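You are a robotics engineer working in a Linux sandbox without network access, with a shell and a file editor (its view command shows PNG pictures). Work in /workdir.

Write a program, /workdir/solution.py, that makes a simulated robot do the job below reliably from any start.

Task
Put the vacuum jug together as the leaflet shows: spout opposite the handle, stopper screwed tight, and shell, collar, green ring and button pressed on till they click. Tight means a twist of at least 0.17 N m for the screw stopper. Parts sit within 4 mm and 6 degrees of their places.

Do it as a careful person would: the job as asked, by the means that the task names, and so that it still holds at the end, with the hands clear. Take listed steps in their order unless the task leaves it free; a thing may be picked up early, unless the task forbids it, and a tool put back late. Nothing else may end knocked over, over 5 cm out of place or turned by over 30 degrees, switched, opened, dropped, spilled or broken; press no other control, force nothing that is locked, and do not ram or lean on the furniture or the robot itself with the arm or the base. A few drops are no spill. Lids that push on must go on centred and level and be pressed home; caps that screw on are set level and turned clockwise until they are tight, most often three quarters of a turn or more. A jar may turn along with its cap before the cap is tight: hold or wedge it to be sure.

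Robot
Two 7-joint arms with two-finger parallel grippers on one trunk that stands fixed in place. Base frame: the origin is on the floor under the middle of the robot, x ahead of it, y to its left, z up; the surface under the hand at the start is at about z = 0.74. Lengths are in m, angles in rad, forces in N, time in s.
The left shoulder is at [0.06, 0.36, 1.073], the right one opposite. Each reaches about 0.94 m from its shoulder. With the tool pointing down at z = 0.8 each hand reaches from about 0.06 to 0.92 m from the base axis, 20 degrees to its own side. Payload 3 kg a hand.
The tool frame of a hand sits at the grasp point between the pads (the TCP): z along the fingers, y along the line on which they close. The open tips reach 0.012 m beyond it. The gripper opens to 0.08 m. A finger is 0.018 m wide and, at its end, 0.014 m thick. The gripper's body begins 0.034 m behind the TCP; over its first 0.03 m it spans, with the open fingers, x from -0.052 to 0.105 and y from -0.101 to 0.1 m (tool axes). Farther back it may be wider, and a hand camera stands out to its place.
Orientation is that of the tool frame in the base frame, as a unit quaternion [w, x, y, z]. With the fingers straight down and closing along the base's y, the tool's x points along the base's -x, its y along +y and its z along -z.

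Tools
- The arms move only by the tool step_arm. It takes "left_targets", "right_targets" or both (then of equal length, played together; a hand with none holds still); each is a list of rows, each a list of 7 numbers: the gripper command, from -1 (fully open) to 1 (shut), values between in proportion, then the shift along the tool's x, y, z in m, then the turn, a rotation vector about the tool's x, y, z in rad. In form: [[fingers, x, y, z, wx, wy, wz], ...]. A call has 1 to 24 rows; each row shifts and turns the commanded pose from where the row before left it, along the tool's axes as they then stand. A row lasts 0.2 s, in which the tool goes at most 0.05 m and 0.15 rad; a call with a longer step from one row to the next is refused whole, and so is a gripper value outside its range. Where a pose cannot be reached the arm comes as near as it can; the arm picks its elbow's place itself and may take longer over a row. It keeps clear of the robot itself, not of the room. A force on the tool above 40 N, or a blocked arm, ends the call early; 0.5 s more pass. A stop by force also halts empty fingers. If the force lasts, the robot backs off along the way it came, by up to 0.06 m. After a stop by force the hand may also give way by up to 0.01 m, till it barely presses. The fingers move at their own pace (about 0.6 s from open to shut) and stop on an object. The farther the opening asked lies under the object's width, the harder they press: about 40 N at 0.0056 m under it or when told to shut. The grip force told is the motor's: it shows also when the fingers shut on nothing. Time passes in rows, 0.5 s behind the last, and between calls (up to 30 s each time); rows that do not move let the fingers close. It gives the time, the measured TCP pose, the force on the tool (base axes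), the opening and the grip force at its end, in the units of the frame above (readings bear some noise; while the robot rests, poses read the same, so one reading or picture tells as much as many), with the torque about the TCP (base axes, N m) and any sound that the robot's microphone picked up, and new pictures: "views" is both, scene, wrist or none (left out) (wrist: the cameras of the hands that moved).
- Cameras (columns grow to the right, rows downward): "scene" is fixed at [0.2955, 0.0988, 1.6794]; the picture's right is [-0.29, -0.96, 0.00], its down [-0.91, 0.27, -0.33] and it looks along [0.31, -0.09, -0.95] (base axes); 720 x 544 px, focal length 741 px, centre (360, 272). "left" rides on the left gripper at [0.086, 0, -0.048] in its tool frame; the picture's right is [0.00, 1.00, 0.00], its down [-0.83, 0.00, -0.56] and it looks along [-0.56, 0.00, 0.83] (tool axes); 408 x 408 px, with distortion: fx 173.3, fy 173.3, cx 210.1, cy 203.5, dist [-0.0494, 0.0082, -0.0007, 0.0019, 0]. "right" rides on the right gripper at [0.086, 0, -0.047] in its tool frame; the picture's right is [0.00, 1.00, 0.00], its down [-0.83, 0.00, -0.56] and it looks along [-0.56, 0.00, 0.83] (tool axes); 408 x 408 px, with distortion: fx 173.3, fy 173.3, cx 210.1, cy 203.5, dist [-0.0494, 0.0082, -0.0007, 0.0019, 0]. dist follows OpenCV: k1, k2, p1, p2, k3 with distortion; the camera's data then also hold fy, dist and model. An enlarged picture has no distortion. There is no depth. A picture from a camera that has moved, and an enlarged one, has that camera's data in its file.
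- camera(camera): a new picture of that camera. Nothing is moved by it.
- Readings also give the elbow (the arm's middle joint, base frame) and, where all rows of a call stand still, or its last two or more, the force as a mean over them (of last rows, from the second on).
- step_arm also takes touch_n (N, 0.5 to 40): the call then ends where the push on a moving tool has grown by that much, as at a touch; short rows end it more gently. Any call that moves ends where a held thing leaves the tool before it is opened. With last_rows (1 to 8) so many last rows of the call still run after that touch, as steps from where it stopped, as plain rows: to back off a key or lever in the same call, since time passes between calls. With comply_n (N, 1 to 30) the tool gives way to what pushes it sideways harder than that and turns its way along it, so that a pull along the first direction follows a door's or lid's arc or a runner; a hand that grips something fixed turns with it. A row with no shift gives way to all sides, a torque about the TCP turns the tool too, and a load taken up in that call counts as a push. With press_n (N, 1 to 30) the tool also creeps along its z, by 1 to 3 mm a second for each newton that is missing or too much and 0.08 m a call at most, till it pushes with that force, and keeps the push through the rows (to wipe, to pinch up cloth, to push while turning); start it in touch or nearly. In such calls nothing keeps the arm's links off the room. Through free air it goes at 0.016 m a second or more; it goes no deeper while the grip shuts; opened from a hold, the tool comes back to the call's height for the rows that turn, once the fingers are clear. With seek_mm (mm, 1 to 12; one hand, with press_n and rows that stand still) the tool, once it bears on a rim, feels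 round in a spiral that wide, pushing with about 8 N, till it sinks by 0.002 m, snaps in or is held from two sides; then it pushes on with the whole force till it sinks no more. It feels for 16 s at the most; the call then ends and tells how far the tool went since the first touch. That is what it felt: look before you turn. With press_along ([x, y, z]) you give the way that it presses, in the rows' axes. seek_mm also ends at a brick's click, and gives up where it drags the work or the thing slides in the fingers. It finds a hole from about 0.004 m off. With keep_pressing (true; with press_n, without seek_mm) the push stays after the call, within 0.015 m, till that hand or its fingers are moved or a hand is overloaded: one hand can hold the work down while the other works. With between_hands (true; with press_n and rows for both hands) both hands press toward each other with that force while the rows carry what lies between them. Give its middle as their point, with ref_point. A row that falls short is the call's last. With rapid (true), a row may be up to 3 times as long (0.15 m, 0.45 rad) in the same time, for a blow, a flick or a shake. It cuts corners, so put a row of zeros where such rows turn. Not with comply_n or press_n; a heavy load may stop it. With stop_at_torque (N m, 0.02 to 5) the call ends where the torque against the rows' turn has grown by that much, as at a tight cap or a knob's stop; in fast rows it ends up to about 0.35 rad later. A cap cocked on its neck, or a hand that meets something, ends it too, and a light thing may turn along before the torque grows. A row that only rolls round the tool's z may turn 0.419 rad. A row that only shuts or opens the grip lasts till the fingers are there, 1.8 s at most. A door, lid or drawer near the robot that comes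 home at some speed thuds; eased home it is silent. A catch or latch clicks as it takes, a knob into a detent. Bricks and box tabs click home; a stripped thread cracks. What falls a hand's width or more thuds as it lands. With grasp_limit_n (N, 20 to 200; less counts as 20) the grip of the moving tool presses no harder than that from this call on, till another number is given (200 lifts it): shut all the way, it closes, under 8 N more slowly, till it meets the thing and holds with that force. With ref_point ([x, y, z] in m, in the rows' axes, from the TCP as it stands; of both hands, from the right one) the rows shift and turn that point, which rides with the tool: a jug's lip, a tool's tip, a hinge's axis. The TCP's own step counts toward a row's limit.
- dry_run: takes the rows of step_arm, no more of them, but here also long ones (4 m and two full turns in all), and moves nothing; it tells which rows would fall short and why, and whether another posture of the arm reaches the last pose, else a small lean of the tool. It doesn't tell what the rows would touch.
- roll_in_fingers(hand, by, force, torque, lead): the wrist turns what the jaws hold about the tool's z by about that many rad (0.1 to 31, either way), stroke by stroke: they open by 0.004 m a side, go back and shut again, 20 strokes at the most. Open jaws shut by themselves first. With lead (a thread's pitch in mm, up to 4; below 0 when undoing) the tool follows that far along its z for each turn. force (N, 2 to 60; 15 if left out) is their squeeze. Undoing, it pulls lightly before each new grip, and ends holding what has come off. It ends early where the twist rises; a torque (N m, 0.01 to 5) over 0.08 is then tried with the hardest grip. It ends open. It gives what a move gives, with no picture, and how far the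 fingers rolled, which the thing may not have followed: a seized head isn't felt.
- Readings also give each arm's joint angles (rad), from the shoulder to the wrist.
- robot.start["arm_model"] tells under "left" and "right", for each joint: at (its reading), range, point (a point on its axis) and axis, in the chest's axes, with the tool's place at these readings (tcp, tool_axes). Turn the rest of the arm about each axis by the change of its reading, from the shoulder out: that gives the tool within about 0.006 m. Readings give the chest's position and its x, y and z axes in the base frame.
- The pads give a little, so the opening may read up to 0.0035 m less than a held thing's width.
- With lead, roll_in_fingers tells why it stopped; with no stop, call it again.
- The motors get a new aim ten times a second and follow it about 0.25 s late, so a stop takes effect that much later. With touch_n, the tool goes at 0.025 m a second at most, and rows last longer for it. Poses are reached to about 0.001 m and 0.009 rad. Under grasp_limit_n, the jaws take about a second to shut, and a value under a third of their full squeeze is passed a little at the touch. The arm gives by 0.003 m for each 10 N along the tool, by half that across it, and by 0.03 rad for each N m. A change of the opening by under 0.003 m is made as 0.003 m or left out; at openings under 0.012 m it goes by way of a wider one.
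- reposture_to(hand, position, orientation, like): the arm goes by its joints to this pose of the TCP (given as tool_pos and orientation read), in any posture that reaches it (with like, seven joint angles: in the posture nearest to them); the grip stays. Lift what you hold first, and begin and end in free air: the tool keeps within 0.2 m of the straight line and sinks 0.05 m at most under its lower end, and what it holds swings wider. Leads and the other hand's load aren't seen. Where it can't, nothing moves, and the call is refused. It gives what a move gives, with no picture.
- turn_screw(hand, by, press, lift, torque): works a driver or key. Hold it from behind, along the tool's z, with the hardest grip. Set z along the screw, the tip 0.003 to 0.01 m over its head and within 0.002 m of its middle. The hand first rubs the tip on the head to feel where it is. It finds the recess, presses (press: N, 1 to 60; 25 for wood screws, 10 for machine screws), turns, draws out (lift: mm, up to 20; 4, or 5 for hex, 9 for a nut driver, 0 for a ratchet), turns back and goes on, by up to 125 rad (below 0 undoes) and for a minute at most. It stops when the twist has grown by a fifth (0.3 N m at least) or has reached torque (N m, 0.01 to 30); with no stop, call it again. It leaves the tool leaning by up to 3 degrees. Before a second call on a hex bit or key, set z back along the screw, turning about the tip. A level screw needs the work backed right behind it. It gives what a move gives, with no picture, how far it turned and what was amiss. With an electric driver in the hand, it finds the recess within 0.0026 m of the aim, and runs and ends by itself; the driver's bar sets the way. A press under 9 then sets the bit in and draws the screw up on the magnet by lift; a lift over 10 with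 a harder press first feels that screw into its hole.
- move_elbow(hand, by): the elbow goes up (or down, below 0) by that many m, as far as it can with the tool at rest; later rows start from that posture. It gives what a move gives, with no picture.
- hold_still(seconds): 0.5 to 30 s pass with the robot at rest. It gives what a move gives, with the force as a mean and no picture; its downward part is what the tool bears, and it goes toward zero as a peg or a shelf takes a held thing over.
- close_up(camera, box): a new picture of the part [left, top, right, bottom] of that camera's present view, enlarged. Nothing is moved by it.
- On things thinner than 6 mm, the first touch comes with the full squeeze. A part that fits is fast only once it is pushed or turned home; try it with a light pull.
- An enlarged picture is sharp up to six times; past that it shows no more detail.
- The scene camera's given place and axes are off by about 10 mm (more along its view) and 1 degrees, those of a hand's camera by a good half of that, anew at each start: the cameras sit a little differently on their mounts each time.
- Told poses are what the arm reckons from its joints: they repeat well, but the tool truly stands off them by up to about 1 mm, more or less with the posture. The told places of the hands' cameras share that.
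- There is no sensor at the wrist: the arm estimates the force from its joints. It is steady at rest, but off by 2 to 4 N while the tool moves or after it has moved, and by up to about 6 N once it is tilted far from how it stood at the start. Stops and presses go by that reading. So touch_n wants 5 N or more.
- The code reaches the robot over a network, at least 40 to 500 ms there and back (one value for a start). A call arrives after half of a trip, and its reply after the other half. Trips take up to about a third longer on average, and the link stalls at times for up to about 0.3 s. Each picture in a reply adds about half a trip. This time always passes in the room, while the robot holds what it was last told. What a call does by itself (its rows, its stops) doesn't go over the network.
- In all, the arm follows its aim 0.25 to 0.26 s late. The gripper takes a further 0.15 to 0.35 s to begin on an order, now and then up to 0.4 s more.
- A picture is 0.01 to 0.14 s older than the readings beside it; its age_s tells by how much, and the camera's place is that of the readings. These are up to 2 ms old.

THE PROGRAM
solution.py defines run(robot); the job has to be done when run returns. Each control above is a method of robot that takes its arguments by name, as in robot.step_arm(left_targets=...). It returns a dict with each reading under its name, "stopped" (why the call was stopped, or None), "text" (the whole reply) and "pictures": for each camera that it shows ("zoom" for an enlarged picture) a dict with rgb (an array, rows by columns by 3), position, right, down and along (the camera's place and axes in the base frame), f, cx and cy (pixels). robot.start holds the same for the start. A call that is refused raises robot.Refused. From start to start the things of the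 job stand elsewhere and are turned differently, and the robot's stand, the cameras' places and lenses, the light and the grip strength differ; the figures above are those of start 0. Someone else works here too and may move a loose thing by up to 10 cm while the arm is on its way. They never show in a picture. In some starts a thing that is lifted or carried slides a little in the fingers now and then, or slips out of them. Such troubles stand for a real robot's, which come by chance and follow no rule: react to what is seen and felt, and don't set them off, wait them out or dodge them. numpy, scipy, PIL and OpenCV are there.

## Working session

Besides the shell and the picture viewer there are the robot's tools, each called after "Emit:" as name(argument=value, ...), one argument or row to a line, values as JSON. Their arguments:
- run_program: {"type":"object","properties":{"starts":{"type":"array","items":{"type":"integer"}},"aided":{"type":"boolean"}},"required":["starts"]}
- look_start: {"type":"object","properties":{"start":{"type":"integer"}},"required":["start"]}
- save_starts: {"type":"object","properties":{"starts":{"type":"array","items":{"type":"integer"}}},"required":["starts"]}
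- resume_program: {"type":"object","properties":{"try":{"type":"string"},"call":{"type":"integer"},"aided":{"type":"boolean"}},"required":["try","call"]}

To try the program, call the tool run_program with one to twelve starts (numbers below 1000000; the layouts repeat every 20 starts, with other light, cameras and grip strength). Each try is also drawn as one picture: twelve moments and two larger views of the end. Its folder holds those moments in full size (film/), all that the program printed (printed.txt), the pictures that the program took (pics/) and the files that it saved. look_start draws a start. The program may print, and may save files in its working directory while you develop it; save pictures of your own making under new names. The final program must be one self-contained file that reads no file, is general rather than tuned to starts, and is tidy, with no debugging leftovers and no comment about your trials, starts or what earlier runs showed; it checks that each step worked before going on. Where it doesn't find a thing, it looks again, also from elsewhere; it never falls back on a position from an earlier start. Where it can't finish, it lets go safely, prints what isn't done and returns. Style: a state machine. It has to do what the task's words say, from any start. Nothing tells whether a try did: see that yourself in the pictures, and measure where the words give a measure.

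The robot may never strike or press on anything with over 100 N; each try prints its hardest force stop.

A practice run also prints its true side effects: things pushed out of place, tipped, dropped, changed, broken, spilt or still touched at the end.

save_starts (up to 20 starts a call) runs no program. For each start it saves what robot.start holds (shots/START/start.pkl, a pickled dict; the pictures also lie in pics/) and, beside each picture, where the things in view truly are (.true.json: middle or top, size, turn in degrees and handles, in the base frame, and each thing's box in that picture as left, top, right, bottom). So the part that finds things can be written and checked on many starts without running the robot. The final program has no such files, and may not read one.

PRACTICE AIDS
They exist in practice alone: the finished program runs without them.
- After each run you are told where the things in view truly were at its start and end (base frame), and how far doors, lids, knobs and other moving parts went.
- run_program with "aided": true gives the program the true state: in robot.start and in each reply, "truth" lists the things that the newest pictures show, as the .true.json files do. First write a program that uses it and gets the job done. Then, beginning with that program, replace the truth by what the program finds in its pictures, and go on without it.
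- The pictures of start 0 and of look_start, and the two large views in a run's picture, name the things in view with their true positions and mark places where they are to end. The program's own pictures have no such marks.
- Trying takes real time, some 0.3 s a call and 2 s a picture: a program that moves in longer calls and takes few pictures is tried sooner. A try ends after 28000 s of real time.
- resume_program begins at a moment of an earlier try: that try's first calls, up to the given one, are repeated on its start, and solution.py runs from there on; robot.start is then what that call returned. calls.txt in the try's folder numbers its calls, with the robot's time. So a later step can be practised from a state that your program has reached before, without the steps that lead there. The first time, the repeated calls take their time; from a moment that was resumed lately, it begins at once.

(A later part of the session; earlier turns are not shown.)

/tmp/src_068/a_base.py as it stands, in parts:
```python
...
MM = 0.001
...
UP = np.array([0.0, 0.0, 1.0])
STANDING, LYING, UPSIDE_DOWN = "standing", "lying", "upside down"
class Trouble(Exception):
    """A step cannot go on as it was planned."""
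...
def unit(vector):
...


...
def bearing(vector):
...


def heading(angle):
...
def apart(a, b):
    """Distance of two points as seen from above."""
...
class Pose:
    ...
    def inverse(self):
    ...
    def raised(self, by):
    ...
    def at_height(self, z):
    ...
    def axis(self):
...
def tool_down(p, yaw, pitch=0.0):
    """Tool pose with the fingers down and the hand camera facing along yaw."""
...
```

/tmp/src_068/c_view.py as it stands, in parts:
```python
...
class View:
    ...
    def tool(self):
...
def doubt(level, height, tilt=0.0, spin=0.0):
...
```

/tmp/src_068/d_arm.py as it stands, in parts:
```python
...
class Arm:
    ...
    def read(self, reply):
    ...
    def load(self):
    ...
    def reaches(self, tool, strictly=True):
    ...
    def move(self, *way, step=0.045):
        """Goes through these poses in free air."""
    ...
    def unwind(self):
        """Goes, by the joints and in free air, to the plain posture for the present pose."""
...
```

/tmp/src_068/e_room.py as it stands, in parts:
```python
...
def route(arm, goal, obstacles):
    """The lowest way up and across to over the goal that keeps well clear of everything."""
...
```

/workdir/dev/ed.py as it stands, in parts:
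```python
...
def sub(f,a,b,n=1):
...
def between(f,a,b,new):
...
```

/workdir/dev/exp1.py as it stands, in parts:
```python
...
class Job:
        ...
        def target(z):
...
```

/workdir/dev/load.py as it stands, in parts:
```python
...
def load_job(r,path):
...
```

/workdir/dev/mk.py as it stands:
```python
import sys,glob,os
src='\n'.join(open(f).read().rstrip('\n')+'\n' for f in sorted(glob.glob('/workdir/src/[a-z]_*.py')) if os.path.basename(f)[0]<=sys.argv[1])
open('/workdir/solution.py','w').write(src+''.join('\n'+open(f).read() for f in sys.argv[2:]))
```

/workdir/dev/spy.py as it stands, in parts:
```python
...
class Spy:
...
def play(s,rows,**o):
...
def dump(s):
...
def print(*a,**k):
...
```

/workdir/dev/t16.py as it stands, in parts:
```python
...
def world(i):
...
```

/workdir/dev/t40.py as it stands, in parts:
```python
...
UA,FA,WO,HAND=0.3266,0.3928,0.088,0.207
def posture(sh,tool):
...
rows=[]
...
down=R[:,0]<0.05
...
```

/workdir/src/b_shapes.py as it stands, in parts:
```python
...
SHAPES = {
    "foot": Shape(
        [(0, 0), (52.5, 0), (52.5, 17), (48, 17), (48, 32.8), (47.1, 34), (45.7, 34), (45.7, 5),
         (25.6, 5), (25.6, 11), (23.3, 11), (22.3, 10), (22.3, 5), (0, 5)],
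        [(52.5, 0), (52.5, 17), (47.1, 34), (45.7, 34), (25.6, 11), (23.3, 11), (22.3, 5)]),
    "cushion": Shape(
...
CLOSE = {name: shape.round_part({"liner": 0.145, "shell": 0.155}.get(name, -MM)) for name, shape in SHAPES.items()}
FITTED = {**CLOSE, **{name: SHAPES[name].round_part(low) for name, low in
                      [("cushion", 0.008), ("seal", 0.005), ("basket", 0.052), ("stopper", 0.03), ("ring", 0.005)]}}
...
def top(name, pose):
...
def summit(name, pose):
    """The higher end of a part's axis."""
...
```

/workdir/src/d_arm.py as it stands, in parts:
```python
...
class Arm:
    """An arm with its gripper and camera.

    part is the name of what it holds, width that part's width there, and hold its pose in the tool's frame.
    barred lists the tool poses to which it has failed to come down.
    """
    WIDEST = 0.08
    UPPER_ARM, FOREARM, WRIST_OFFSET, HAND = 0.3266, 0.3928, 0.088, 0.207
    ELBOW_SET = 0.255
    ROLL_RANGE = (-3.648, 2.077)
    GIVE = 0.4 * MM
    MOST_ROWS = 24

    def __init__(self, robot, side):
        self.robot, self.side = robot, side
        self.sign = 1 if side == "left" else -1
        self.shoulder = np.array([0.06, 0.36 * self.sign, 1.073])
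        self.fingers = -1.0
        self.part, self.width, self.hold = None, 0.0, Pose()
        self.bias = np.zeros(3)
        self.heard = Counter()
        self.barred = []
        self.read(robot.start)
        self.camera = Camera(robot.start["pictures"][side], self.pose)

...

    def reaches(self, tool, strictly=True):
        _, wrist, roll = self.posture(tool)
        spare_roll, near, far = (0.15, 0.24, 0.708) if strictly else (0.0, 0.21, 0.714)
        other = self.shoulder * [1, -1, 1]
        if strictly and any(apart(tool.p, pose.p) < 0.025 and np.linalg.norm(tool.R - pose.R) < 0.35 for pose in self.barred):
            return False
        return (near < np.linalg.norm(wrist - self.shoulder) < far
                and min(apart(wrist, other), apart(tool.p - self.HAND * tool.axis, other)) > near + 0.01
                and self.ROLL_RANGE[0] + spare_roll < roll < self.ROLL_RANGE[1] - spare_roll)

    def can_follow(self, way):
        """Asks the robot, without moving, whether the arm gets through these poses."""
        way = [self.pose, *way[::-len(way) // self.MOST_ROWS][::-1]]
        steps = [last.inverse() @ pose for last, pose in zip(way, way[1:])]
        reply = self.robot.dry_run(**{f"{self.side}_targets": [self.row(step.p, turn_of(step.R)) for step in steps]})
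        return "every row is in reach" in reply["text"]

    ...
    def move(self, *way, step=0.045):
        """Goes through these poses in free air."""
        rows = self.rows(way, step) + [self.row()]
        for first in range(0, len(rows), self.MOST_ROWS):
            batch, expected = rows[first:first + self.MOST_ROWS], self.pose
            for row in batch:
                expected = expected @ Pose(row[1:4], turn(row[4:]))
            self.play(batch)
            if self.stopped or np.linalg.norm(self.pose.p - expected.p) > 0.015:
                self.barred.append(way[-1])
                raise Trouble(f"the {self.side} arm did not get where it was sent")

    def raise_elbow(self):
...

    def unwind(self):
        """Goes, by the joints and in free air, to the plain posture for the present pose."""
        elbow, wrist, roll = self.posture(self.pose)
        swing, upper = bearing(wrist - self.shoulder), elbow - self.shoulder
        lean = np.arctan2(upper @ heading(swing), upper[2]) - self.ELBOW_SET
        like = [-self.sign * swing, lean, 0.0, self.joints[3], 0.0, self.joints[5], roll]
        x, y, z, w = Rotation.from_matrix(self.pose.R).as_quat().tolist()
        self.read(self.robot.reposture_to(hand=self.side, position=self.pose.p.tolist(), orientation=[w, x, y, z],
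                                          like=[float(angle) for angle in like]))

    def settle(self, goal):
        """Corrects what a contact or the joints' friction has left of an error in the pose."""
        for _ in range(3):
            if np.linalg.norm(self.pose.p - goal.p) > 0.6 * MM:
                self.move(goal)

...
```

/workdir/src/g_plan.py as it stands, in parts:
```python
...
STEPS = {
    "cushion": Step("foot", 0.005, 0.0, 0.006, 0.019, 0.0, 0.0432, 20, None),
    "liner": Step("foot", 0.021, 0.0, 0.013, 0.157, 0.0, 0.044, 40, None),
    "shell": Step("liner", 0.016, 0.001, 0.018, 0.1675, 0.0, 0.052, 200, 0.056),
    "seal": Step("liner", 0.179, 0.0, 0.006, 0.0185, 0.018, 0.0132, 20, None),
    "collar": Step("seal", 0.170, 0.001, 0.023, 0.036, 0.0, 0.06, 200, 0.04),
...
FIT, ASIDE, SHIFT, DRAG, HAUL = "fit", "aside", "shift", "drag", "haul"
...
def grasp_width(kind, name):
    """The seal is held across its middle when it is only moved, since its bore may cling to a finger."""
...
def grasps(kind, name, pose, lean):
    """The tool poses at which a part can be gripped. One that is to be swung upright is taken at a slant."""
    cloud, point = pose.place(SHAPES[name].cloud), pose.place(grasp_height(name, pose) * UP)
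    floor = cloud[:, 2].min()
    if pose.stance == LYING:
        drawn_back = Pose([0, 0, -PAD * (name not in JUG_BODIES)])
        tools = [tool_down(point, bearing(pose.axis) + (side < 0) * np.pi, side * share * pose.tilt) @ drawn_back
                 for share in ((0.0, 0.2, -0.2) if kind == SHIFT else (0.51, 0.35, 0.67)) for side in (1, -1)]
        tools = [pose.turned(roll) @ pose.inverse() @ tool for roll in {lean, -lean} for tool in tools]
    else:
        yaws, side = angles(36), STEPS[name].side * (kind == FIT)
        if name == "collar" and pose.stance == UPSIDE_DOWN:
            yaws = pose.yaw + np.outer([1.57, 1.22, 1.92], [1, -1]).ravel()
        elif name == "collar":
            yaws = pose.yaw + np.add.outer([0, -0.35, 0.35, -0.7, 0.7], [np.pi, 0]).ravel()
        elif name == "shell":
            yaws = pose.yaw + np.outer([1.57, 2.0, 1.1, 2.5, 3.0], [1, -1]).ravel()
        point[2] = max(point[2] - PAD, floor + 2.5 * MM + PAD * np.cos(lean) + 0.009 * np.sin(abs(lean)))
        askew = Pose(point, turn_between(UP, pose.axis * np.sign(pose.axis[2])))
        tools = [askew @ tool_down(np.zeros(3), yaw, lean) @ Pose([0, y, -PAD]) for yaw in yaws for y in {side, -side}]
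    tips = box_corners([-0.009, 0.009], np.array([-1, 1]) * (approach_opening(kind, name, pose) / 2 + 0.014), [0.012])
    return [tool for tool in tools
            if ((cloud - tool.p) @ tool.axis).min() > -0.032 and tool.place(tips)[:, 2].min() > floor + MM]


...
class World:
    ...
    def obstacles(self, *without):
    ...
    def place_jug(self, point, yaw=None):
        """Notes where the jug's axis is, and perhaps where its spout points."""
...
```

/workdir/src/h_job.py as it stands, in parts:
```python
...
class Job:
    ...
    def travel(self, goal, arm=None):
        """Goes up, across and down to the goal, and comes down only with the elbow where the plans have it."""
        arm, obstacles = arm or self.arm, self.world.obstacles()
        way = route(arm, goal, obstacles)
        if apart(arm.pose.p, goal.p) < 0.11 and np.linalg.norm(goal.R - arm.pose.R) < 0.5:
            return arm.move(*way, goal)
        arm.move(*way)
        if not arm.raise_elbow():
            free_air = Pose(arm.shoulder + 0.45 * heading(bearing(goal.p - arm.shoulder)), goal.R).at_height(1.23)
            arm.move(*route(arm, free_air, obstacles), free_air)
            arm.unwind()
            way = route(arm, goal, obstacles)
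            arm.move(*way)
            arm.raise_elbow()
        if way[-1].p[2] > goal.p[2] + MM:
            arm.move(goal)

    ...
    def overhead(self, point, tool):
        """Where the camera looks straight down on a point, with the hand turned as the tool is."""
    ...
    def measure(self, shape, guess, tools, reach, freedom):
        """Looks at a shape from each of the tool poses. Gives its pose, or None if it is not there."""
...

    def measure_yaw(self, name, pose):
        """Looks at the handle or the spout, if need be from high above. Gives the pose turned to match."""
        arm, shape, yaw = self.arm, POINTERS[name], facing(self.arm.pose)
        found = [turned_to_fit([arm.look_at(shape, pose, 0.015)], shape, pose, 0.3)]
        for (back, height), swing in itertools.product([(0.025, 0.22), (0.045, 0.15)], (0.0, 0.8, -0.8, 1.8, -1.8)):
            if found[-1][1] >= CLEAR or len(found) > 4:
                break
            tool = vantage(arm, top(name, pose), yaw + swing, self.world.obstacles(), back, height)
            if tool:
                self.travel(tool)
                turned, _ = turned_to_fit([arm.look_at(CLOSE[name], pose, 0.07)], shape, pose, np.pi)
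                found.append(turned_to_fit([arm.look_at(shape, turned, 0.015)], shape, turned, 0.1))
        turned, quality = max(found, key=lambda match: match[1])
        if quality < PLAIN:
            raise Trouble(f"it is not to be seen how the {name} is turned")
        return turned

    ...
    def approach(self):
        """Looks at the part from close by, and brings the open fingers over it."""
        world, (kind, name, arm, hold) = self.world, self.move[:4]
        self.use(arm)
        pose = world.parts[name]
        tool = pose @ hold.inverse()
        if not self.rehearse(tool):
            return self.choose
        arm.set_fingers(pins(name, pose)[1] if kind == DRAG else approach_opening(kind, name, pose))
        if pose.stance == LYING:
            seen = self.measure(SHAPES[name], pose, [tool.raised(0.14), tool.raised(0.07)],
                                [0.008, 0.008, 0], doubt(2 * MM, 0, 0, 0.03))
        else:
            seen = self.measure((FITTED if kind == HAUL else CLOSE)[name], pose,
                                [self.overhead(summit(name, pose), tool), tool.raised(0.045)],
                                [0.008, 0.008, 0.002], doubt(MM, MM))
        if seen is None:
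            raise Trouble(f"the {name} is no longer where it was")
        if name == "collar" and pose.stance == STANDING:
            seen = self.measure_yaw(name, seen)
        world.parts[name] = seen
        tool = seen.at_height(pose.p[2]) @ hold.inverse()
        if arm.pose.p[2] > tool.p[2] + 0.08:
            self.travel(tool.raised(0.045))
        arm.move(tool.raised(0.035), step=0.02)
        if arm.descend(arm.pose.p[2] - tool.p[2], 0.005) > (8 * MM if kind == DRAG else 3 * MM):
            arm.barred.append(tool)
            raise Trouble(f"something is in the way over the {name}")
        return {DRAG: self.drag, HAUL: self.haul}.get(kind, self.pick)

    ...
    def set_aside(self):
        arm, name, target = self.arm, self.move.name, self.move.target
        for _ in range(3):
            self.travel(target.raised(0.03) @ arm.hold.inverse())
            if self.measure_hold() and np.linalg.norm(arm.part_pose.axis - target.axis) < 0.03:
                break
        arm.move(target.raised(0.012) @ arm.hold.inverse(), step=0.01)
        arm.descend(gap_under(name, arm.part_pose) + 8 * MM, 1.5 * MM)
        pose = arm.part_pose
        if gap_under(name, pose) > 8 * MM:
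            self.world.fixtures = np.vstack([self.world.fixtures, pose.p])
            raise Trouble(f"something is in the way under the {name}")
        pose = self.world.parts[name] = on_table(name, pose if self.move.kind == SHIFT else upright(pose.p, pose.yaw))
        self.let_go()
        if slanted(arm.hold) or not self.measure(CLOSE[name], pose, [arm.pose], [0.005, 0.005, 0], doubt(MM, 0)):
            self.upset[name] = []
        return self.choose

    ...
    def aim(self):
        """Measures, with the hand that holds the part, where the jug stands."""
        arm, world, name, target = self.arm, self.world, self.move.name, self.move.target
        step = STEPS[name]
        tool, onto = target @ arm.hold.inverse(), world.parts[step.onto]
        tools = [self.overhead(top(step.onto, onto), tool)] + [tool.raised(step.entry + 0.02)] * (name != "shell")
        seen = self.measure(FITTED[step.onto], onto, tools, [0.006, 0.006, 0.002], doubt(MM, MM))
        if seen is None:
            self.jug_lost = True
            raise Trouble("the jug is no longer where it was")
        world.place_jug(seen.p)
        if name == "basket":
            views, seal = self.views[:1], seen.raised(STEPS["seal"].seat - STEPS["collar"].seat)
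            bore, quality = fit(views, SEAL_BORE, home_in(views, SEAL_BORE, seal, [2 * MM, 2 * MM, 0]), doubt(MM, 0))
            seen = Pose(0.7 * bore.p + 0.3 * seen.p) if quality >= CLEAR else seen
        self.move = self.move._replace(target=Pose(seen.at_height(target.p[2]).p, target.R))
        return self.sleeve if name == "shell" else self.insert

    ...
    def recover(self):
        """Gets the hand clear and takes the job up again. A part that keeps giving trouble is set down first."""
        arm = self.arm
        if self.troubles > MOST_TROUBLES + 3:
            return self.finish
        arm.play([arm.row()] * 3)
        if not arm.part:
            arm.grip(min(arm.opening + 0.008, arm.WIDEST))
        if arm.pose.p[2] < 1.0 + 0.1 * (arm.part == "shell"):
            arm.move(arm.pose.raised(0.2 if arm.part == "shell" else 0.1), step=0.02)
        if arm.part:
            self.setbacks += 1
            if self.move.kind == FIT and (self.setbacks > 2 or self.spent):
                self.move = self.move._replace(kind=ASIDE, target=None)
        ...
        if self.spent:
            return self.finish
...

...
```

```bash
cd /workdir; cat dev/ed.py; cp -r src /tmp/src_075; cat > dev/e80.py <<'E'
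from ed import *
sub(D,'''    barred lists the tool poses to which it has failed to come down.
''','''    barred lists the tool poses to which it has failed to come down; caught tells that its joints did not let it go on.
''')
sub(D,'''        self.barred = []
        self.read''','''        self.barred, self.caught = [], False
        self.read''')
between(D,'    def reaches(self','    def can_follow','''    def reaches(self, tool, strictly=True):
        """Whether the arm gets there: not too far out or in, not rolled too far, and with the wrist not bent backward."""
        if strictly and any(apart(tool.p, pose.p) < 0.025 and np.linalg.norm(tool.R - pose.R) < 0.35 for pose in self.barred):
            return False
        spare_roll, near, far, least_bend = (0.15, 0.24, 0.708, 0.27) if strictly else (0.0, 0.21, 0.714, 0.15)
        elbow, wrist, roll = self.posture(tool)
        root, other = tool.p - self.HAND * tool.axis, self.shoulder * [1, -1, 1]
        hinge = unit(np.cross(root - self.shoulder, UP))
        return (near < np.linalg.norm(wrist - self.shoulder) < far
                and min(apart(wrist, other), apart(root, other)) > near + 0.01
                and self.ROLL_RANGE[0] + spare_roll < roll < self.ROLL_RANGE[1] - spare_roll
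                and tool.axis @ np.cross(unit(root - elbow), hinge) + 0.6 * abs(tool.axis @ hinge) > least_bend)

''')
sub(D,'''                self.barred.append(way[-1])
                raise''','''                self.barred.append(way[-1])
                self.caught = not self.stopped
                raise''')
between(D,'    def unwind(self','    def settle','''    def unwind(self, goal):
        """Goes, by the joints and in free air, to the plain posture for this pose."""
        elbow, wrist, roll = self.posture(goal)
        swing, upper = bearing(wrist - self.shoulder), elbow - self.shoulder
        lean = np.arctan2(upper @ heading(swing), upper[2]) - self.ELBOW_SET
        like = [-self.sign * swing, lean, 0.0, self.joints[3], 0.0, 1.0, roll]
        x, y, z, w = Rotation.from_matrix(goal.R).as_quat().tolist()
        self.caught = False
        self.read(self.robot.reposture_to(hand=self.side, position=goal.p.tolist(), orientation=[w, x, y, z],
                                          like=[float(angle) for angle in like]))

    def free_air(self, toward):
        """A point high over the table that the arm reaches at ease."""
        return self.shoulder + 0.45 * heading(bearing(toward - self.shoulder)) + 0.157 * UP

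    def work_free(self):
        """Creeps up as far as the joints allow, and unwinds."""
        for _ in range(30):
            if self.pose.p[2] < 1.1 + (SHAPES[self.part].height if self.part else 0) and not self.stopped:
                self.play(self.rows([self.pose.raised(0.04)], 0.02))
        point = self.free_air(self.pose.p)
        self.unwind(tool_down(point, bearing(point - self.shoulder)))

''')
sub(H,'''            free_air = Pose(arm.shoulder + 0.45 * heading(bearing(goal.p - arm.shoulder)), goal.R).at_height(1.23)
            arm.move(*route(arm, free_air, obstacles), free_air)
            arm.unwind()
''','''            free_air = Pose(arm.free_air(goal.p), goal.R)
            arm.move(*route(arm, free_air, obstacles), free_air)
            arm.unwind(free_air)
''')
sub(H,'''        if arm.pose.p[2] < 1.0 + 0.1 * (arm.part == "shell"):
''','''        for each in self.arms:
            if each.caught:
                each.work_free()
        if arm.pose.p[2] < 1.0 + 0.1 * (arm.part == "shell"):
''')
# the jug is measured by one helper
sub(H,'''    def measure_yaw(self''','''    def measure_jug(self, name, tool, lifts):
        """Measures by one of its parts where the jug stands: from overhead, then from so far over the tool pose."""
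        pose = self.world.parts[name]
        tools = [self.overhead(top(name, pose), tool), *map(tool.raised, lifts)]
        seen = self.measure(FITTED[name], pose, tools, [0.006, 0.006, 0.002], doubt(MM, MM))
        if seen is None:
            self.jug_lost = True
            raise Trouble("the jug is no longer where it was")
        self.world.place_jug(seen.p)
        return seen

    def measure_yaw(self''')
between(H,'''        tool, onto = target @ arm.hold.inverse()''','''        if name == "basket":''','''        seen = self.measure_jug(step.onto, target @ arm.hold.inverse(), [step.entry + 0.02] * (name != "shell"))
''')
sub(H,'''        arm, world, name, target = self.arm, self.world, self.move.name, self.move.target
        step = STEPS[name]
        seen''','''        arm, name, target = self.arm, self.move.name, self.move.target
        step = STEPS[name]
        seen''')
sub(H,'''        if pose.stance == LYING:
            seen = self.measure(SHAPES''','''        if kind == HAUL:
            self.measure_jug(world.fitted[-1], tool, [0.045])
            seen = world.parts[name]
        elif pose.stance == LYING:
            seen = self.measure(SHAPES''')
sub(H,'''            seen = self.measure((FITTED if kind == HAUL else CLOSE)[name], pose,
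                                [self.overhead(summit(name, pose), tool), tool.raised(0.045)],
''','''            seen = self.measure(CLOSE[name], pose, [self.overhead(summit(name, pose), tool), tool.raised(0.045)],
''')
E
cd dev && python3 e80.py && cd .. && sed -i 's/wrapm(Arm,.unwind.,None,lambda s,b,r:/wrapm(Arm,"unwind",None,lambda s,b,r,g:/' dev/spy.py && cat >> dev/t40.py <<'E'
vals=[]
for f in sorted(glob.glob('runs/*/joints.pkl')):
    for n,h,p,q,e,j in pickle.load(open(f,'rb')):
        sh=np.array([.06,.36*(1 if h=='left' else -1),1.073]);w,x,y,z=q
        t=Pose(p,Rotation.from_quat([x,y,z,w]).as_matrix())
        el,wr,back=posture(sh,t);root=t.p-HAND*t.axis;hinge=unit(np.cross(root-sh,UP))
        v=t.axis@np.cross(unit(root-el),hinge)+0.6*abs(t.axis@hinge)
        vals.append((f.split('/')[1],n,h,v,np.pi-t.tilt,j[4],j[5],p[2]))
print()
for k,g in itertools.groupby([r for r in vals if r[3]<0.33 or abs(r[5])>1.9],key=lambda r:(r[0],r[2],r[1]//50)):
    g=list(g);r=min(g,key=lambda r:r[3]);print(k[:2],g[0][1],g[-1][1],'v lean j5 j6 z',np.array(r[3:]))
E
python3 dev/t40.py | tail -40
```

```text
B,C,D,Ee,F,G,H=['/workdir/src/%s.py'%n for n in 'b_shapes c_view d_arm e_room f_find g_plan h_job'.split()]
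A='/workdir/src/a_base.py';S='/workdir/dev/spy.py'
def sub(f,a,b,n=1):
    s=open(f).read();assert a in s,(f,a);assert n==0 or s.count(a)==1,('many',a);open(f,'w').write(s.replace(a,b))
def between(f,a,b,new):
    s=open(f).read();i=s.index(a);j=s.index(b,i+1);open(f,'w').write(s[:i]+new+s[j:])
12798
down: a vs j6 [-0.26 -0.03 -0.    0.    0.  ] a [-0.03  0.01  0.12  0.43  0.88  1.29  1.52] j6 [-0.01  0.01  0.14  0.45]
('064_start118', 'right') 19 22 lean a b j5 j6 z elb [ 0.22 -0.2  -0.03 -0.29 -0.27  0.77  0.05]
('066_start118', 'right') 20 22 lean a b j5 j6 z elb [ 0.19 -0.18 -0.05 -0.22 -0.25  0.76  0.07]
('067_start126', 'left') 83 84 lean a b j5 j6 z elb [ 1.27 -0.63  0.88  1.9   0.88  0.86  0.05]
('067_start126', 'right') 267 269 lean a b j5 j6 z elb [ 0.81 -0.28 -0.4   2.    0.47  0.9   0.  ]
('067_start126', 'right') 270 270 lean a b j5 j6 z elb [ 0.81 -0.28 -0.41  2.    0.47  0.9   0.  ]
('067_start137', 'left') 70 73 lean a b j5 j6 z elb [ 1.25 -0.74  0.61  2.27  0.82  0.86  0.04]
('068_start140', 'left') 207 209 lean a b j5 j6 z elb [ 0.55 -0.22 -0.03 -2.52  0.17  0.83  0.  ]
('068_start140', 'left') 210 211 lean a b j5 j6 z elb [ 0.55 -0.26 -0.05 -2.6   0.25  0.79  0.01]
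('074_start140', 'right') 32 47 lean a b j5 j6 z elb [ 0.94 -0.5   0.23 -2.62  0.5   0.81  0.03]
('075_start157', 'right') 377 387 lean a b j5 j6 z elb [ 0.92 -0.41  0.13  2.85  0.36  0.84  0.27]
('075_start157', 'right') 391 419 lean a b j5 j6 z elb [ 0.68  0.17  0.53  2.87 -0.57  0.93  0.18]
('075_start157', 'right') 420 442 lean a b j5 j6 z elb [ 0.71  0.19  0.51  2.86 -0.57  0.98  0.18]

('051_start112', 'right') 131 132 v lean j5 j6 z [ 0.33  0.2   1.44 -0.2   0.78]
('064_start118', 'right') 17 23 v lean j5 j6 z [ 0.19  0.22 -0.27 -0.3   0.76]
('065_start118', 'right') 17 17 v lean j5 j6 z [ 0.31  0.2  -0.34 -0.17  0.79]
('066_start118', 'right') 17 22 v lean j5 j6 z [ 0.25  0.19 -0.22 -0.25  0.76]
('067_start126', 'left') 83 84 v lean j5 j6 z [0.28 1.27 1.9  0.88 0.86]
('067_start126', 'right') 267 270 v lean j5 j6 z [0.33 0.81 2.   0.47 0.9 ]
('067_start137', 'left') 70 73 v lean j5 j6 z [-0.02  1.25  2.27  0.82  0.86]
('068_start140', 'left') 207 211 v lean j5 j6 z [-0.06  0.55 -2.6   0.25  0.79]
('074_start140', 'right') 32 47 v lean j5 j6 z [-0.17  0.94 -2.62  0.5   0.81]
('075_start157', 'right') 377 399 v lean j5 j6 z [-0.21  0.92  2.85  0.36  0.84]
('075_start157', 'right') 400 442 v lean j5 j6 z [ 0.73  0.66  2.87 -0.57  0.87]
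```

```bash
cd /workdir; sed -i 's/(0.15, 0.24, 0.708, 0.27) if strictly else (0.0, 0.21, 0.714, 0.15)/(0.15, 0.24, 0.708, 0.22) if strictly else (0.0, 0.21, 0.714, 0.12)/' src/d_arm.py; cat dev/harness.py | head -30; cat dev/t35.py; cat dev/load.py dev/x32.py dev/x33.py; python3 dev/mk.py h; cd dev; (python3 t16.py 0 > /tmp/t16_0.txt 2>&1 &) ; python3 t16.py 1 > /tmp/t16_1.txt 2>&1; sleep 20; cat /tmp/t16_?.txt | cut -c1-250
```

```text
import sys,glob,pickle,json,os,time,re
import numpy as np,cv2
np.set_printoptions(suppress=True,precision=3,linewidth=170)
def source(upto='z'):
    return '\n'.join(open(f).read().rstrip('\n')+'\n' for f in sorted(glob.glob('/workdir/src/[a-z]_*.py')) if os.path.basename(f)[0]<=upto)
exec(compile(source(),'solution.py','exec'))
from sheet import sheet
NAMES={'jug foot':'foot','liner cushion':'cushion','mirrored flask liner':'liner','neck seal':'seal','tea leaf basket':'basket','steel jug shell':'shell','spout collar':'collar','screw stopper':'stopper','marker ring':'ring','pouring button':'button'}
LONG={v:k for k,v in NAMES.items()}
class Cam:
    def __init__(s,m=np.zeros(6),hand='left'):
        s.fix=Pose(m[:3],turn(m[3:6]))
        s.mount=Pose([0.0856,0,-0.0483] if hand=='left' else [0.0853,0,-0.0463],np.array([[0,-0.8272,-0.5619],[1,0,0],[0,-0.5619,0.8272]]))
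def true_pose(name,t):
    a=np.radians(t['yaw']);c=np.array(t['centre'])
    if name=='shell' and t['tilt']>45:
        ax=heading(a-np.pi/2);h=-heading(a)*np.cos(0.49)-UP*np.sin(0.49);mid=c-0.0245*h;mid[2]=0.7925
        return Pose(mid-0.084*ax,np.column_stack([-h,np.cross(ax,-h),ax]))
    c=c+heading(a)*{'shell':0.0245,'collar':-0.01}.get(name,0);c[2]=t['foot_top_z'][0]
    return upright(c,a)
def overlay(view,shape,pose,img=None,col=(0,255,255),k=2,apart=5):
    if img is None: img=cv2.resize(view.raw[:,:,::-1],None,fx=k,fy=k,interpolation=cv2.INTER_CUBIC)
    _,px,_,_=view.edges_of(shape,pose,apart)
    for u,c in zip(px,view.clear[view.index(px)]):
        q=np.round((u+0.5)*k-0.5).astype(int)
        if 0<=q[0]<img.shape[1] and 0<=q[1]<img.shape[0]: img[q[1]:q[1]+2,q[0]:q[0]+2]=col if c else (255,0,255)
    return img
def box_cloud(pose,size,sp=0.012):
    ax=[np.linspace(-s/2,s/2,int(s/sp)+2) for s in size];g=np.stack(np.meshgrid(*ax,indexing='ij'),-1).reshape(-1,3)
    return pose.place(g[(np.abs(g)>np.array(size)/2-1e-6).any(1)&(g[:,2]>-size[2]/2+1e-6)])
from t16 import *
rng=np.random.default_rng(int(sys.argv[1]))
def run_plan(W,out,hook=None):
    while W.to_do and len(out)<26:
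        m=W.next_move()
        if hook:
            W2=hook(W,m,len(out))
            if W2: W=W2;out.append('<drop>');continue
        out.append('%s%s%s%d'%(m.name[:4] if (m.kind==FIT) else m.name[:4].upper(),{SHIFT:'~',DRAG:'@',HAUL:'^'}.get(m.kind,''),m.arm.side[0].upper(),m.gap*1e3)+'!'*(W.margin<SAFE))
        W=W.after(m.name,m.target,(m.kind==FIT));last[0]=W
    if W.to_do: raise Trouble('endless')
if __name__=='__main__':
  for trial in range(int(sys.argv[2])):
    i=int(rng.integers(20));W=world(i);out=[];k=int(rng.integers(0,11));t0=time.time();note=[];last=[W]
    def hook(W,m,n):
        if n!=k or note or m.kind==DRAG: return None
        nm=m.name;tilt=rng.choice(list(TIPPED[nm])+[0.0]*(nm not in('basket','liner')))
        for _ in range(300):
            s=rng.random()**2;c=(1-s)*W.parts[nm].p+s*m.target.p+heading(rng.uniform(0,7))*rng.uniform(0,.08)
            p=resting(nm,c,rng.uniform(0,7),tilt)
            if nm=='shell' and tilt: p=p.turned(HANDLE_ROLL*rng.choice([-1,1]))
            cl=p.place(SHAPES[nm].cloud)
            if cKDTree(W.obstacles(nm)[:,:2]).query(cl[:,:2])[0].min()>0.004 and W.table.margin(cl).min()>0.0 and all(apart(c,q.place(SHAPES[o].middle))>SHAPES[o].radius for o,q in W.parts.items() if o!=nm):
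                note.append('%s tilt %.1f at %s'%(nm,tilt,c[:2]));last[0]=W.after(nm,p);return last[0]
        note.append('none')
    try: run_plan(W,out,hook)
    except Trouble as e:
        W=last[0];out.append('FAIL '+str(e));pickle.dump((i,{k:(p.p,p.R) for k,p in W.parts.items()},W.fitted),open('/tmp/fail_%s_%d.pkl'%(sys.argv[1],trial),'wb'))
    print(trial,'L',i,*note,' '.join(out),'%.0fs'%(time.time()-t0),flush=True)

# ---------------------------------------------------------------- dev loader
def load_job(r,path):
    d=pickle.load(open(path,'rb'));P=lambda x:Pose(*x)
    st=r.start
    if not st.get('pictures') or set(st['pictures'])<{'left','right'} or 'left' not in st['pictures'] or 'right' not in st['pictures']:
        pics={k:r.camera(camera=k)['pictures'][k] for k in('left','right')}
        o=r.hold_still(seconds=.5);o['pictures']=pics;r.start=o
    j=Job(r);w=j.world
    w.parts={k:P(p) for k,p in d['parts'].items()};w.fitted=d['fitted'];w.fixtures=d['fixtures']
    w.table=TableMap.__new__(TableMap);w.table.__dict__.update(d['table']);w.table.cells=cells(TableMap.AREA,TableMap.CELL)
    for a,(fix,mount,f,bias,part,hold) in zip(j.arms,d['arms']):
        a.camera.fix,a.camera.mount,a.camera.calibrated,a.fingers,a.bias,a.part,a.hold=P(fix),P(mount),True,f,bias,part,P(hold);a.read(r.start);a.width=STEPS[part].width if part else 0.
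    j.arm=j.arms[d['arm']];m=d['move']
    j.move=m and Move({True:FIT,False:ASIDE}.get(m[4],m[4]),m[0],j.arms[m[1]],P(m[2]),m[3] and P(m[3]),m[5]);j.unchecked=d['unchecked']
    for k,v in d.get('extra',{}).items(): setattr(j,k,v)
    for a,h in zip(j.arms,d.get('heard',[])): a.heard=h
    return j

def run(robot):
    r=Spy(robot)
    j=load_job(r,'/workdir/runs/068_start140/state_363.pkl')
    j.troubles=1
    state=j.choose
    j.survey,real=state,j.survey
    def first():
        del j.survey
        return j.choose
    j.survey=first
    try: j.run()
    finally: pickle.dump(_joints,open('joints.pkl','wb'));pickle.dump(_views,open('views.pkl','wb'))

MOST_TIME=3000
_next=World.next_move;_done=set()
def next_move(s):
    k=s.fitted[-1]
    if k in('seal','basket','ring') and k not in _done:
        _done.add(k);s.margin=SAFE
        for n in s.to_do:
            m=next(s.hauls(n),None)
            if m: return m
        print('no haul',k)
    return _next(s)
World.next_move=next_move
0 BASK[ 0.4  -0.07]R22 BUTT[ 0.5  -0.33]R11 cushR10 lineL30 SHEL[ 0.44 -0.49]/R24 shelR30 sealL14 collR30 baskR30 stopL30 ringR30 buttR30 4s max 1
2 SEAL[ 0.38 -0.09]R12 BUTT[ 0.54 -0.21]L7 cushL8 lineL30 SHEL[0.4  0.21]/L23 shelL30 sealR16 collR16 baskR30 stopL22 ringR30 buttR19 4s max 1
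4 COLL[0.32 0.07]/R14 SEAL[ 0.68 -0.19]R9 cushR19 lineL30 SHEL[0.48 0.21]/L30 shelL30 sealR18 collL30 baskR30 stopR28 ringR18 buttR30 4s max 2
6 cushR22 lineL30 SHEL[0.46 0.17]/L23 shelL30 sealL19 collR30 baskR21 stopR30 ringR15 buttR23 2s max 0
8 SHEL[0.45 0.33]/@L7 cushR16 lineL30 SHEL[0.38 0.21]/L30 shelL30 sealR14 collR30 baskR30 stopL18 ringR21 buttR30 7s max 5
10 COLL[ 0.74 -0.15]R24 cushR17 lineL30 RING[0.62 0.09]/R17 SHEL[0.38 0.09]/L10 shelL30 sealL17 collR13 baskL29 stopR30 ringL27 buttR12 14s max 5
12 CUSH[ 0.58 -0.15]/L8 SEAL[ 0.6  -0.03]R15 COLL[ 0.42 -0.31]/R11 cushR20 lineL28 shelL19 sealL16 collR17 baskR30 stopL20 ringR30 buttL30 7s max 2
14 SHEL[ 0.56 -0.27]/L10 BUTT[0.38 0.17]L21 cushR19 lineL30 shelR30 sealR17 collL29 baskR30 stopR30 ringR30 buttL30 3s max 1
16 COLL[ 0.63 -0.16]@R7 cushL30 lineL30 SHEL[0.38 0.21]/R19 shelL30 sealL18 collR15 baskR30 stopR18 ringR26 buttR30 7s max 5
18 BASK[ 0.28 -0.11]R30 BUTT[ 0.26 -0.21]/L19 cushR17 lineL30 SHEL[0.56 0.13]/L30 shelL30 sealR15 collR30 baskR30 stopL27 ringL28 buttL30 4s max 2
1 COLL[ 0.52 -0.19]R17 RING[ 0.4  -0.39]R16 cushL21 lineL30 SHEL[0.38 0.17]/L30 shelL30 sealR18 collR17 baskR19 stopL30 ringR30 buttR13 4s max 2
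3 SHEL[0.38 0.29]/@R7 cushL20 lineL30 SHEL[0.32 0.29]/L30 shelR30 sealR30 collR26 baskR19 stopL24 ringR30 buttR20 6s max 5
5 cushR15 lineL30 SHEL[ 0.58 -0.17]/L17 shelR30 sealL19 collR26 baskR30 stopR20 ringR30 buttL18 2s max 0
7 cushL18 lineL29 SHEL[0.72 0.05]/L30 shelL17 sealR30 collR14 baskR27 stopR30 ringR27 buttL30 1s max 0
9 cushR16 lineL29 SHEL[ 0.62 -0.11]/L17 shelR21 sealR24 collR30 baskR7 stopR20 ringL17 buttR30 2s max 0
11 BASK[ 0.4  -0.41]R30 cushL18 lineL30 SHEL[ 0.34 -0.57]/R30 shelR30 sealR26 collR30 baskR30 stopR30 ringR20 buttR16 3s max 2
13 RING[ 0.48 -0.43]R17 cushR17 lineL30 BUTT[0.68 0.07]R17 SHEL[0.44 0.21]/L29 shelL25 sealL30 collL30 baskR30 stopR12 ringR30 buttL30 13s max 5
15 CUSH[ 0.66 -0.09]/R8 SHEL[ 0.42 -0.31]/L9 cushR11 lineL30 shelR30 sealR30 collL25 baskR12 stopL17 ringR30 buttL30 4s max 1
17 cushL19 lineL30 SHEL[0.46 0.23]/L21 shelL30 sealL22 collL30 baskL30 stopL30 ringL12 buttL30 3s max 0
19 cushR7 lineL30 SHEL[0.5  0.13]/L30 shelL30 sealR23 collR17 baskR16 stopR30 ringR10 buttR22 2s max 0
```

```bash
cd /workdir/dev; python3 - <<'E'
s=open('t35.py').read()
s=s.replace("        out.append('%s%s%s%d'","""        if m.kind in (FIT,ASIDE,SHIFT) and W.parts[m.name].stance!=UPSIDE_DOWN:
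            a=m.arm;keep=a.pose;pose=W.parts[m.name]
            try:
                a.pose=tool_down([0.45,0.6*a.sign,1.2],0.5*a.sign);route(a,(pose@m.hold.inverse()).raised(.1),W.obstacles())
                a.pose=(pose@m.hold.inverse()).raised(0.03+0.8*SHAPES[m.name].height*(pose.stance==LYING));a.part,a.hold,a.opening,a.fingers=m.name,m.hold,grasp_width(m.kind,m.name),1
                route(a,(m.target@m.hold.inverse()).raised(.1),W.obstacles(m.name))
            except Trouble: out.append('NOROUTE')
            a.pose,a.part,a.opening,a.fingers,a.barred=keep,None,.08,-1,[]
        out.append('%s%s%s%d'""")
open('t35.py','w').write(s)
E
(timeout 560 python3 t35.py 101 60 > /tmp/mc1.txt 2>&1 &); timeout 560 python3 t35.py 102 60 > /tmp/mc2.txt 2>&1; sleep 5; wc -l /tmp/mc?.txt; grep -h "FAIL\|NOROUTE\|Error" /tmp/mc?.txt | cut -c1-250
```

```text
   45 /tmp/mc1.txt
   60 /tmp/mc2.txt
  105 total
33 L 0 shell tilt 1.6 at [0.669 0.159] BASKR22 BUTTR11 cushR10 lineL30 <drop> FAIL there is no room to get at the shell 14s
```

```bash
cd /workdir; cat > dev/x40.py <<'E'

def run(robot):
    r=Spy(robot)
    j=load_job(r,'/workdir/runs/075_start157/state_399.pkl')
    j.troubles=1;j.arms[1].caught=True
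    def first():
        del j.survey
        return j.recover
    j.survey=first
    try: j.run()
    finally: pickle.dump(_joints,open('joints.pkl','wb'));pickle.dump(_views,open('views.pkl','wb'))
E
python3 dev/mk.py h dev/spy.py dev/load.py dev/x40.py; cat dev/sum.py
```

```text
# summary of runs: sum.py 033
import sys,glob,re
for d in sorted(glob.glob(f'/workdir/runs/{sys.argv[1]}_start*')):
    L=open(d+'/log.txt').read().split('\n')
    ev=[];state=''
    for l in L:
        if re.match(r'[a-z_]+ c\d+',l): state=l;
        if re.match(r'(approach|aim) ',l): part=l.split()[3]
        if 'since the first touch' in l: ev.append('seek:'+part)
        if re.search('DRY|pop|thud|crack|leant|blocked|force on the tool was|above',l): ev.append(state.split()[0]+':'+re.sub(r'.*# ','',l)[:110])
        if l.startswith('!!') and 'put together' not in l: ev.append(state.split()[1]+l[2:90])
    moves=[l.split()[3][:4]+l.split()[4][0].upper()+('' if 'fits' in l else '@' if 'drag' in l else '~') for l in L if l.startswith('approach ')]
    print(d.split('/')[-1],state,' '.join(moves));[print('      ',e) for e in ev[:int(sys.argv[2]) if len(sys.argv)>2 else 8]]
```

Emit:
resume_program(
  try="075_start157",
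  call=400,
)

```text
start 157: the program ran to its end; ended at 1241 s after 252 calls; force stops 0; side effects: none; picture: runs/076_start157/film.png
truly, at the start (base frame, m): jug foot middle [0.667, 0.153, 0.757], turned -67.0 degrees; liner cushion middle [0.552, 0.068, 0.748], turned -24.0 degrees; mirrored flask liner middle [0.673, 0.306, 0.822], turned -51.0 degrees; neck seal middle [0.657, -0.129, 0.747], turned -110.0 degrees; tea leaf basket middle [0.45, -0.174, 0.781], turned -83.0 degrees; steel jug shell middle [0.495, 0.261, 0.781], turned 170.0 degrees; spout collar middle [0.558, -0.064, 0.763], turned 61.0 degrees; screw stopper middle [0.409, 0.003, 0.762], turned 4.0 degrees; marker ring middle [0.558, -0.242, 0.745], turned 44.0 degrees; pouring button middle [0.378, 0.134, 0.751], turned -122.0 degrees; oval serving board middle [0.668, -0.41, 0.832], turned -90.0 degrees; oval serving board middle [0.726, -0.41, 0.832], turned -90.0 degrees; oval serving board middle [0.784, -0.41, 0.832], turned -90.0 degrees; oval serving board middle [0.842, -0.41, 0.832], turned -90.0 degrees; board holder middle [0.754, -0.41, 0.777], turned -90.0 degrees; jug leaflet middle [0.888, 0.031, 0.873], turned -100.0 degrees
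truly, at the end (base frame, m): jug foot middle [0.669, 0.152, 0.757], turned -129.0 degrees; tea leaf basket middle [0.668, 0.152, 0.924], turned 57.0 degrees; steel jug shell middle [0.671, 0.177, 0.84], turned -97.0 degrees; spout collar middle [0.668, 0.143, 0.934], turned -96.0 degrees; screw stopper middle [0.669, 0.152, 0.96], turned -39.0 degrees; marker ring middle [0.669, 0.152, 0.98], turned 44.0 degrees; pouring button middle [0.669, 0.152, 0.984], turned -103.0 degrees
The jug is put together.
```

```bash
cd /workdir; head -40 runs/076_start157/log.txt | cut -c1-200; python3 dev/sum.py 076; python3 - <<'E'
import pickle,numpy as np,glob
J=pickle.load(open('runs/076_start157/joints.pkl','rb'))
np.set_printoptions(precision=3,suppress=True,linewidth=200)
for j in J[:40:3]: print(j[0],np.array(j[2]),np.array(j[5]))
E
```

```text
recover c3 t780
   UNWIND right [ 0.45 -0.13  1.23] [ 0.51 -0.34  0.02  2.03  0.01  1.46 -0.  ]
survey c30 t820
locate c51 t857
    foot[669 154] cush[669 154] line[669 154] shel[669 154] seal[669 154] coll[669 154] ring[ 558 -243] butt[378 133] stop[409   2] bask[565 -48]
choose c51 t857
examine c51 t857
   stance basket tilt 0.00 q 0.93 [564.4 -47.1 781.5] yaw -0 v10
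choose c60 t893
approach c60 t893 basket left fits gap 30 lean 0.00
   measure basket [1.4 0.9 0.6] z0.6 tilt 0.000 q 0.94 0.94 0.71 0.93 0.83 v12
   descend 35.3 short 0.2 F2.3
   hold [-0.  -0.  -0.5] [ 9.6 -4.6 -0. ] w6.8 q 0.89 v13
carry c71 t919
aim c72 t919 basket left fits gap 30 lean 0.01
   measure collar [ 0.3  0.4 -0.6] z169.4 tilt 0.000 q 0.73 0.73 0.73 0.73 0.74 v15
insert c77 t928
   hold [-0.   0.2  0. ] [-5.2  0.3 -0. ] w6.8 q 0.87 v16
   lined [-0.2  0.2  0.3] [-1.2 -4.8]
      # 81 touch z251.5 F1.8 w6.8
      # 82 touch z251.6 F2.4 w6.8
   descend 74.9 short 20.5 F2.4
      # 83 ['the left tool went since the first touch: [-0.0008, -0.0017, -0.0229]', 'stopped in row 2 (left hand): it sank and bears again, or is held from two sides'] z228.9 F2.5 w6.8
   descend -0.1 short -0.1 F0.9
release c84 t951
   letgo calls 2 w14.9 of 8.0
inspect c86 t954
   measure basket [ 0.2 -0.9 -2.2] z143.8 tilt 0.001 q 0.52 0.54 0.64 0.56 0.87 v18
choose c90 t959
approach c90 t959 stopper left fits gap 30 lean 0.00
   measure stopper [0.9 1.1 0.6] z0.6 tilt 0.000 q 0.87 0.86 0.61 0.86 0.73 v20
   descend 34.9 short -0.1 F2.0
   hold [-0.   0.4  0. ] [0.4 1.3 0. ] w51.2 q 0.72 v21
carry c101 t977
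aim c102 t977 stopper left fits gap 30 lean 0.00
   measure collar [ 0.1 -0.3 -0.4] z169.6 tilt 0.000 q 0.71 0.71 0.63 0.71 0.67 v23
insert c107 t987
   hold [-0.  0.  0.] [0.3 1.6 0. ] w51.2 q 0.74 v24
   hold [-0.  0. -0.] [-0.2  0.  -0. ] w51.2 q 0.74 v25
   lined [ 0.3  0.  -0.1] [-3.4 -1.9]
076_start157 finish c251 t1235 baskL stopL ringL buttL
       seek:basket
4 [ 0.554 -0.047  0.875] [ 1.318  0.848 -0.663  1.63   2.866 -0.572  1.484]
7 [ 0.554 -0.05   0.905] [ 1.337  0.771 -0.681  1.672  2.836 -0.579  1.478]
10 [ 0.551 -0.054  0.942] [ 1.393  0.688 -0.749  1.723  2.845 -0.571  1.424]
13 [ 0.55  -0.059  0.978] [ 1.461  0.618 -0.831  1.759  2.848 -0.571  1.381]
16 [ 0.549 -0.063  1.011] [ 1.524  0.559 -0.911  1.777  2.869 -0.578  1.321]
19 [ 0.548 -0.068  1.04 ] [ 1.588  0.494 -0.969  1.805  2.812 -0.574  1.344]
22 [ 0.547 -0.07   1.06 ] [ 1.651  0.464 -1.044  1.817  2.831 -0.569  1.297]
25 [ 0.547 -0.073  1.078] [ 1.702  0.44  -1.108  1.817  2.843 -0.574  1.265]
28 [ 0.546 -0.075  1.095] [ 1.766  0.424 -1.185  1.822  2.859 -0.572  1.229]
31 [ 0.364 -0.289  1.1  ] [ 0.361 -0.834 -0.119  2.724 -0.086  1.196 -0.099]
36 [ 0.591 -0.059  1.099] [ 0.52   0.382 -0.021  1.429  0.037  1.63   0.101]
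41 [ 0.453 -0.6    1.201] [-0.086 -0.351 -0.393  2.077 -0.131  1.389  0.063]
45 [0.59  0.269 1.099] [ 0.117  0.11  -0.002  1.82   0.148  1.477  0.476]
50 [0.36  0.041 1.1  ] [ 0.48  -0.384  0.323  2.384  0.084  1.105  1.141]
```

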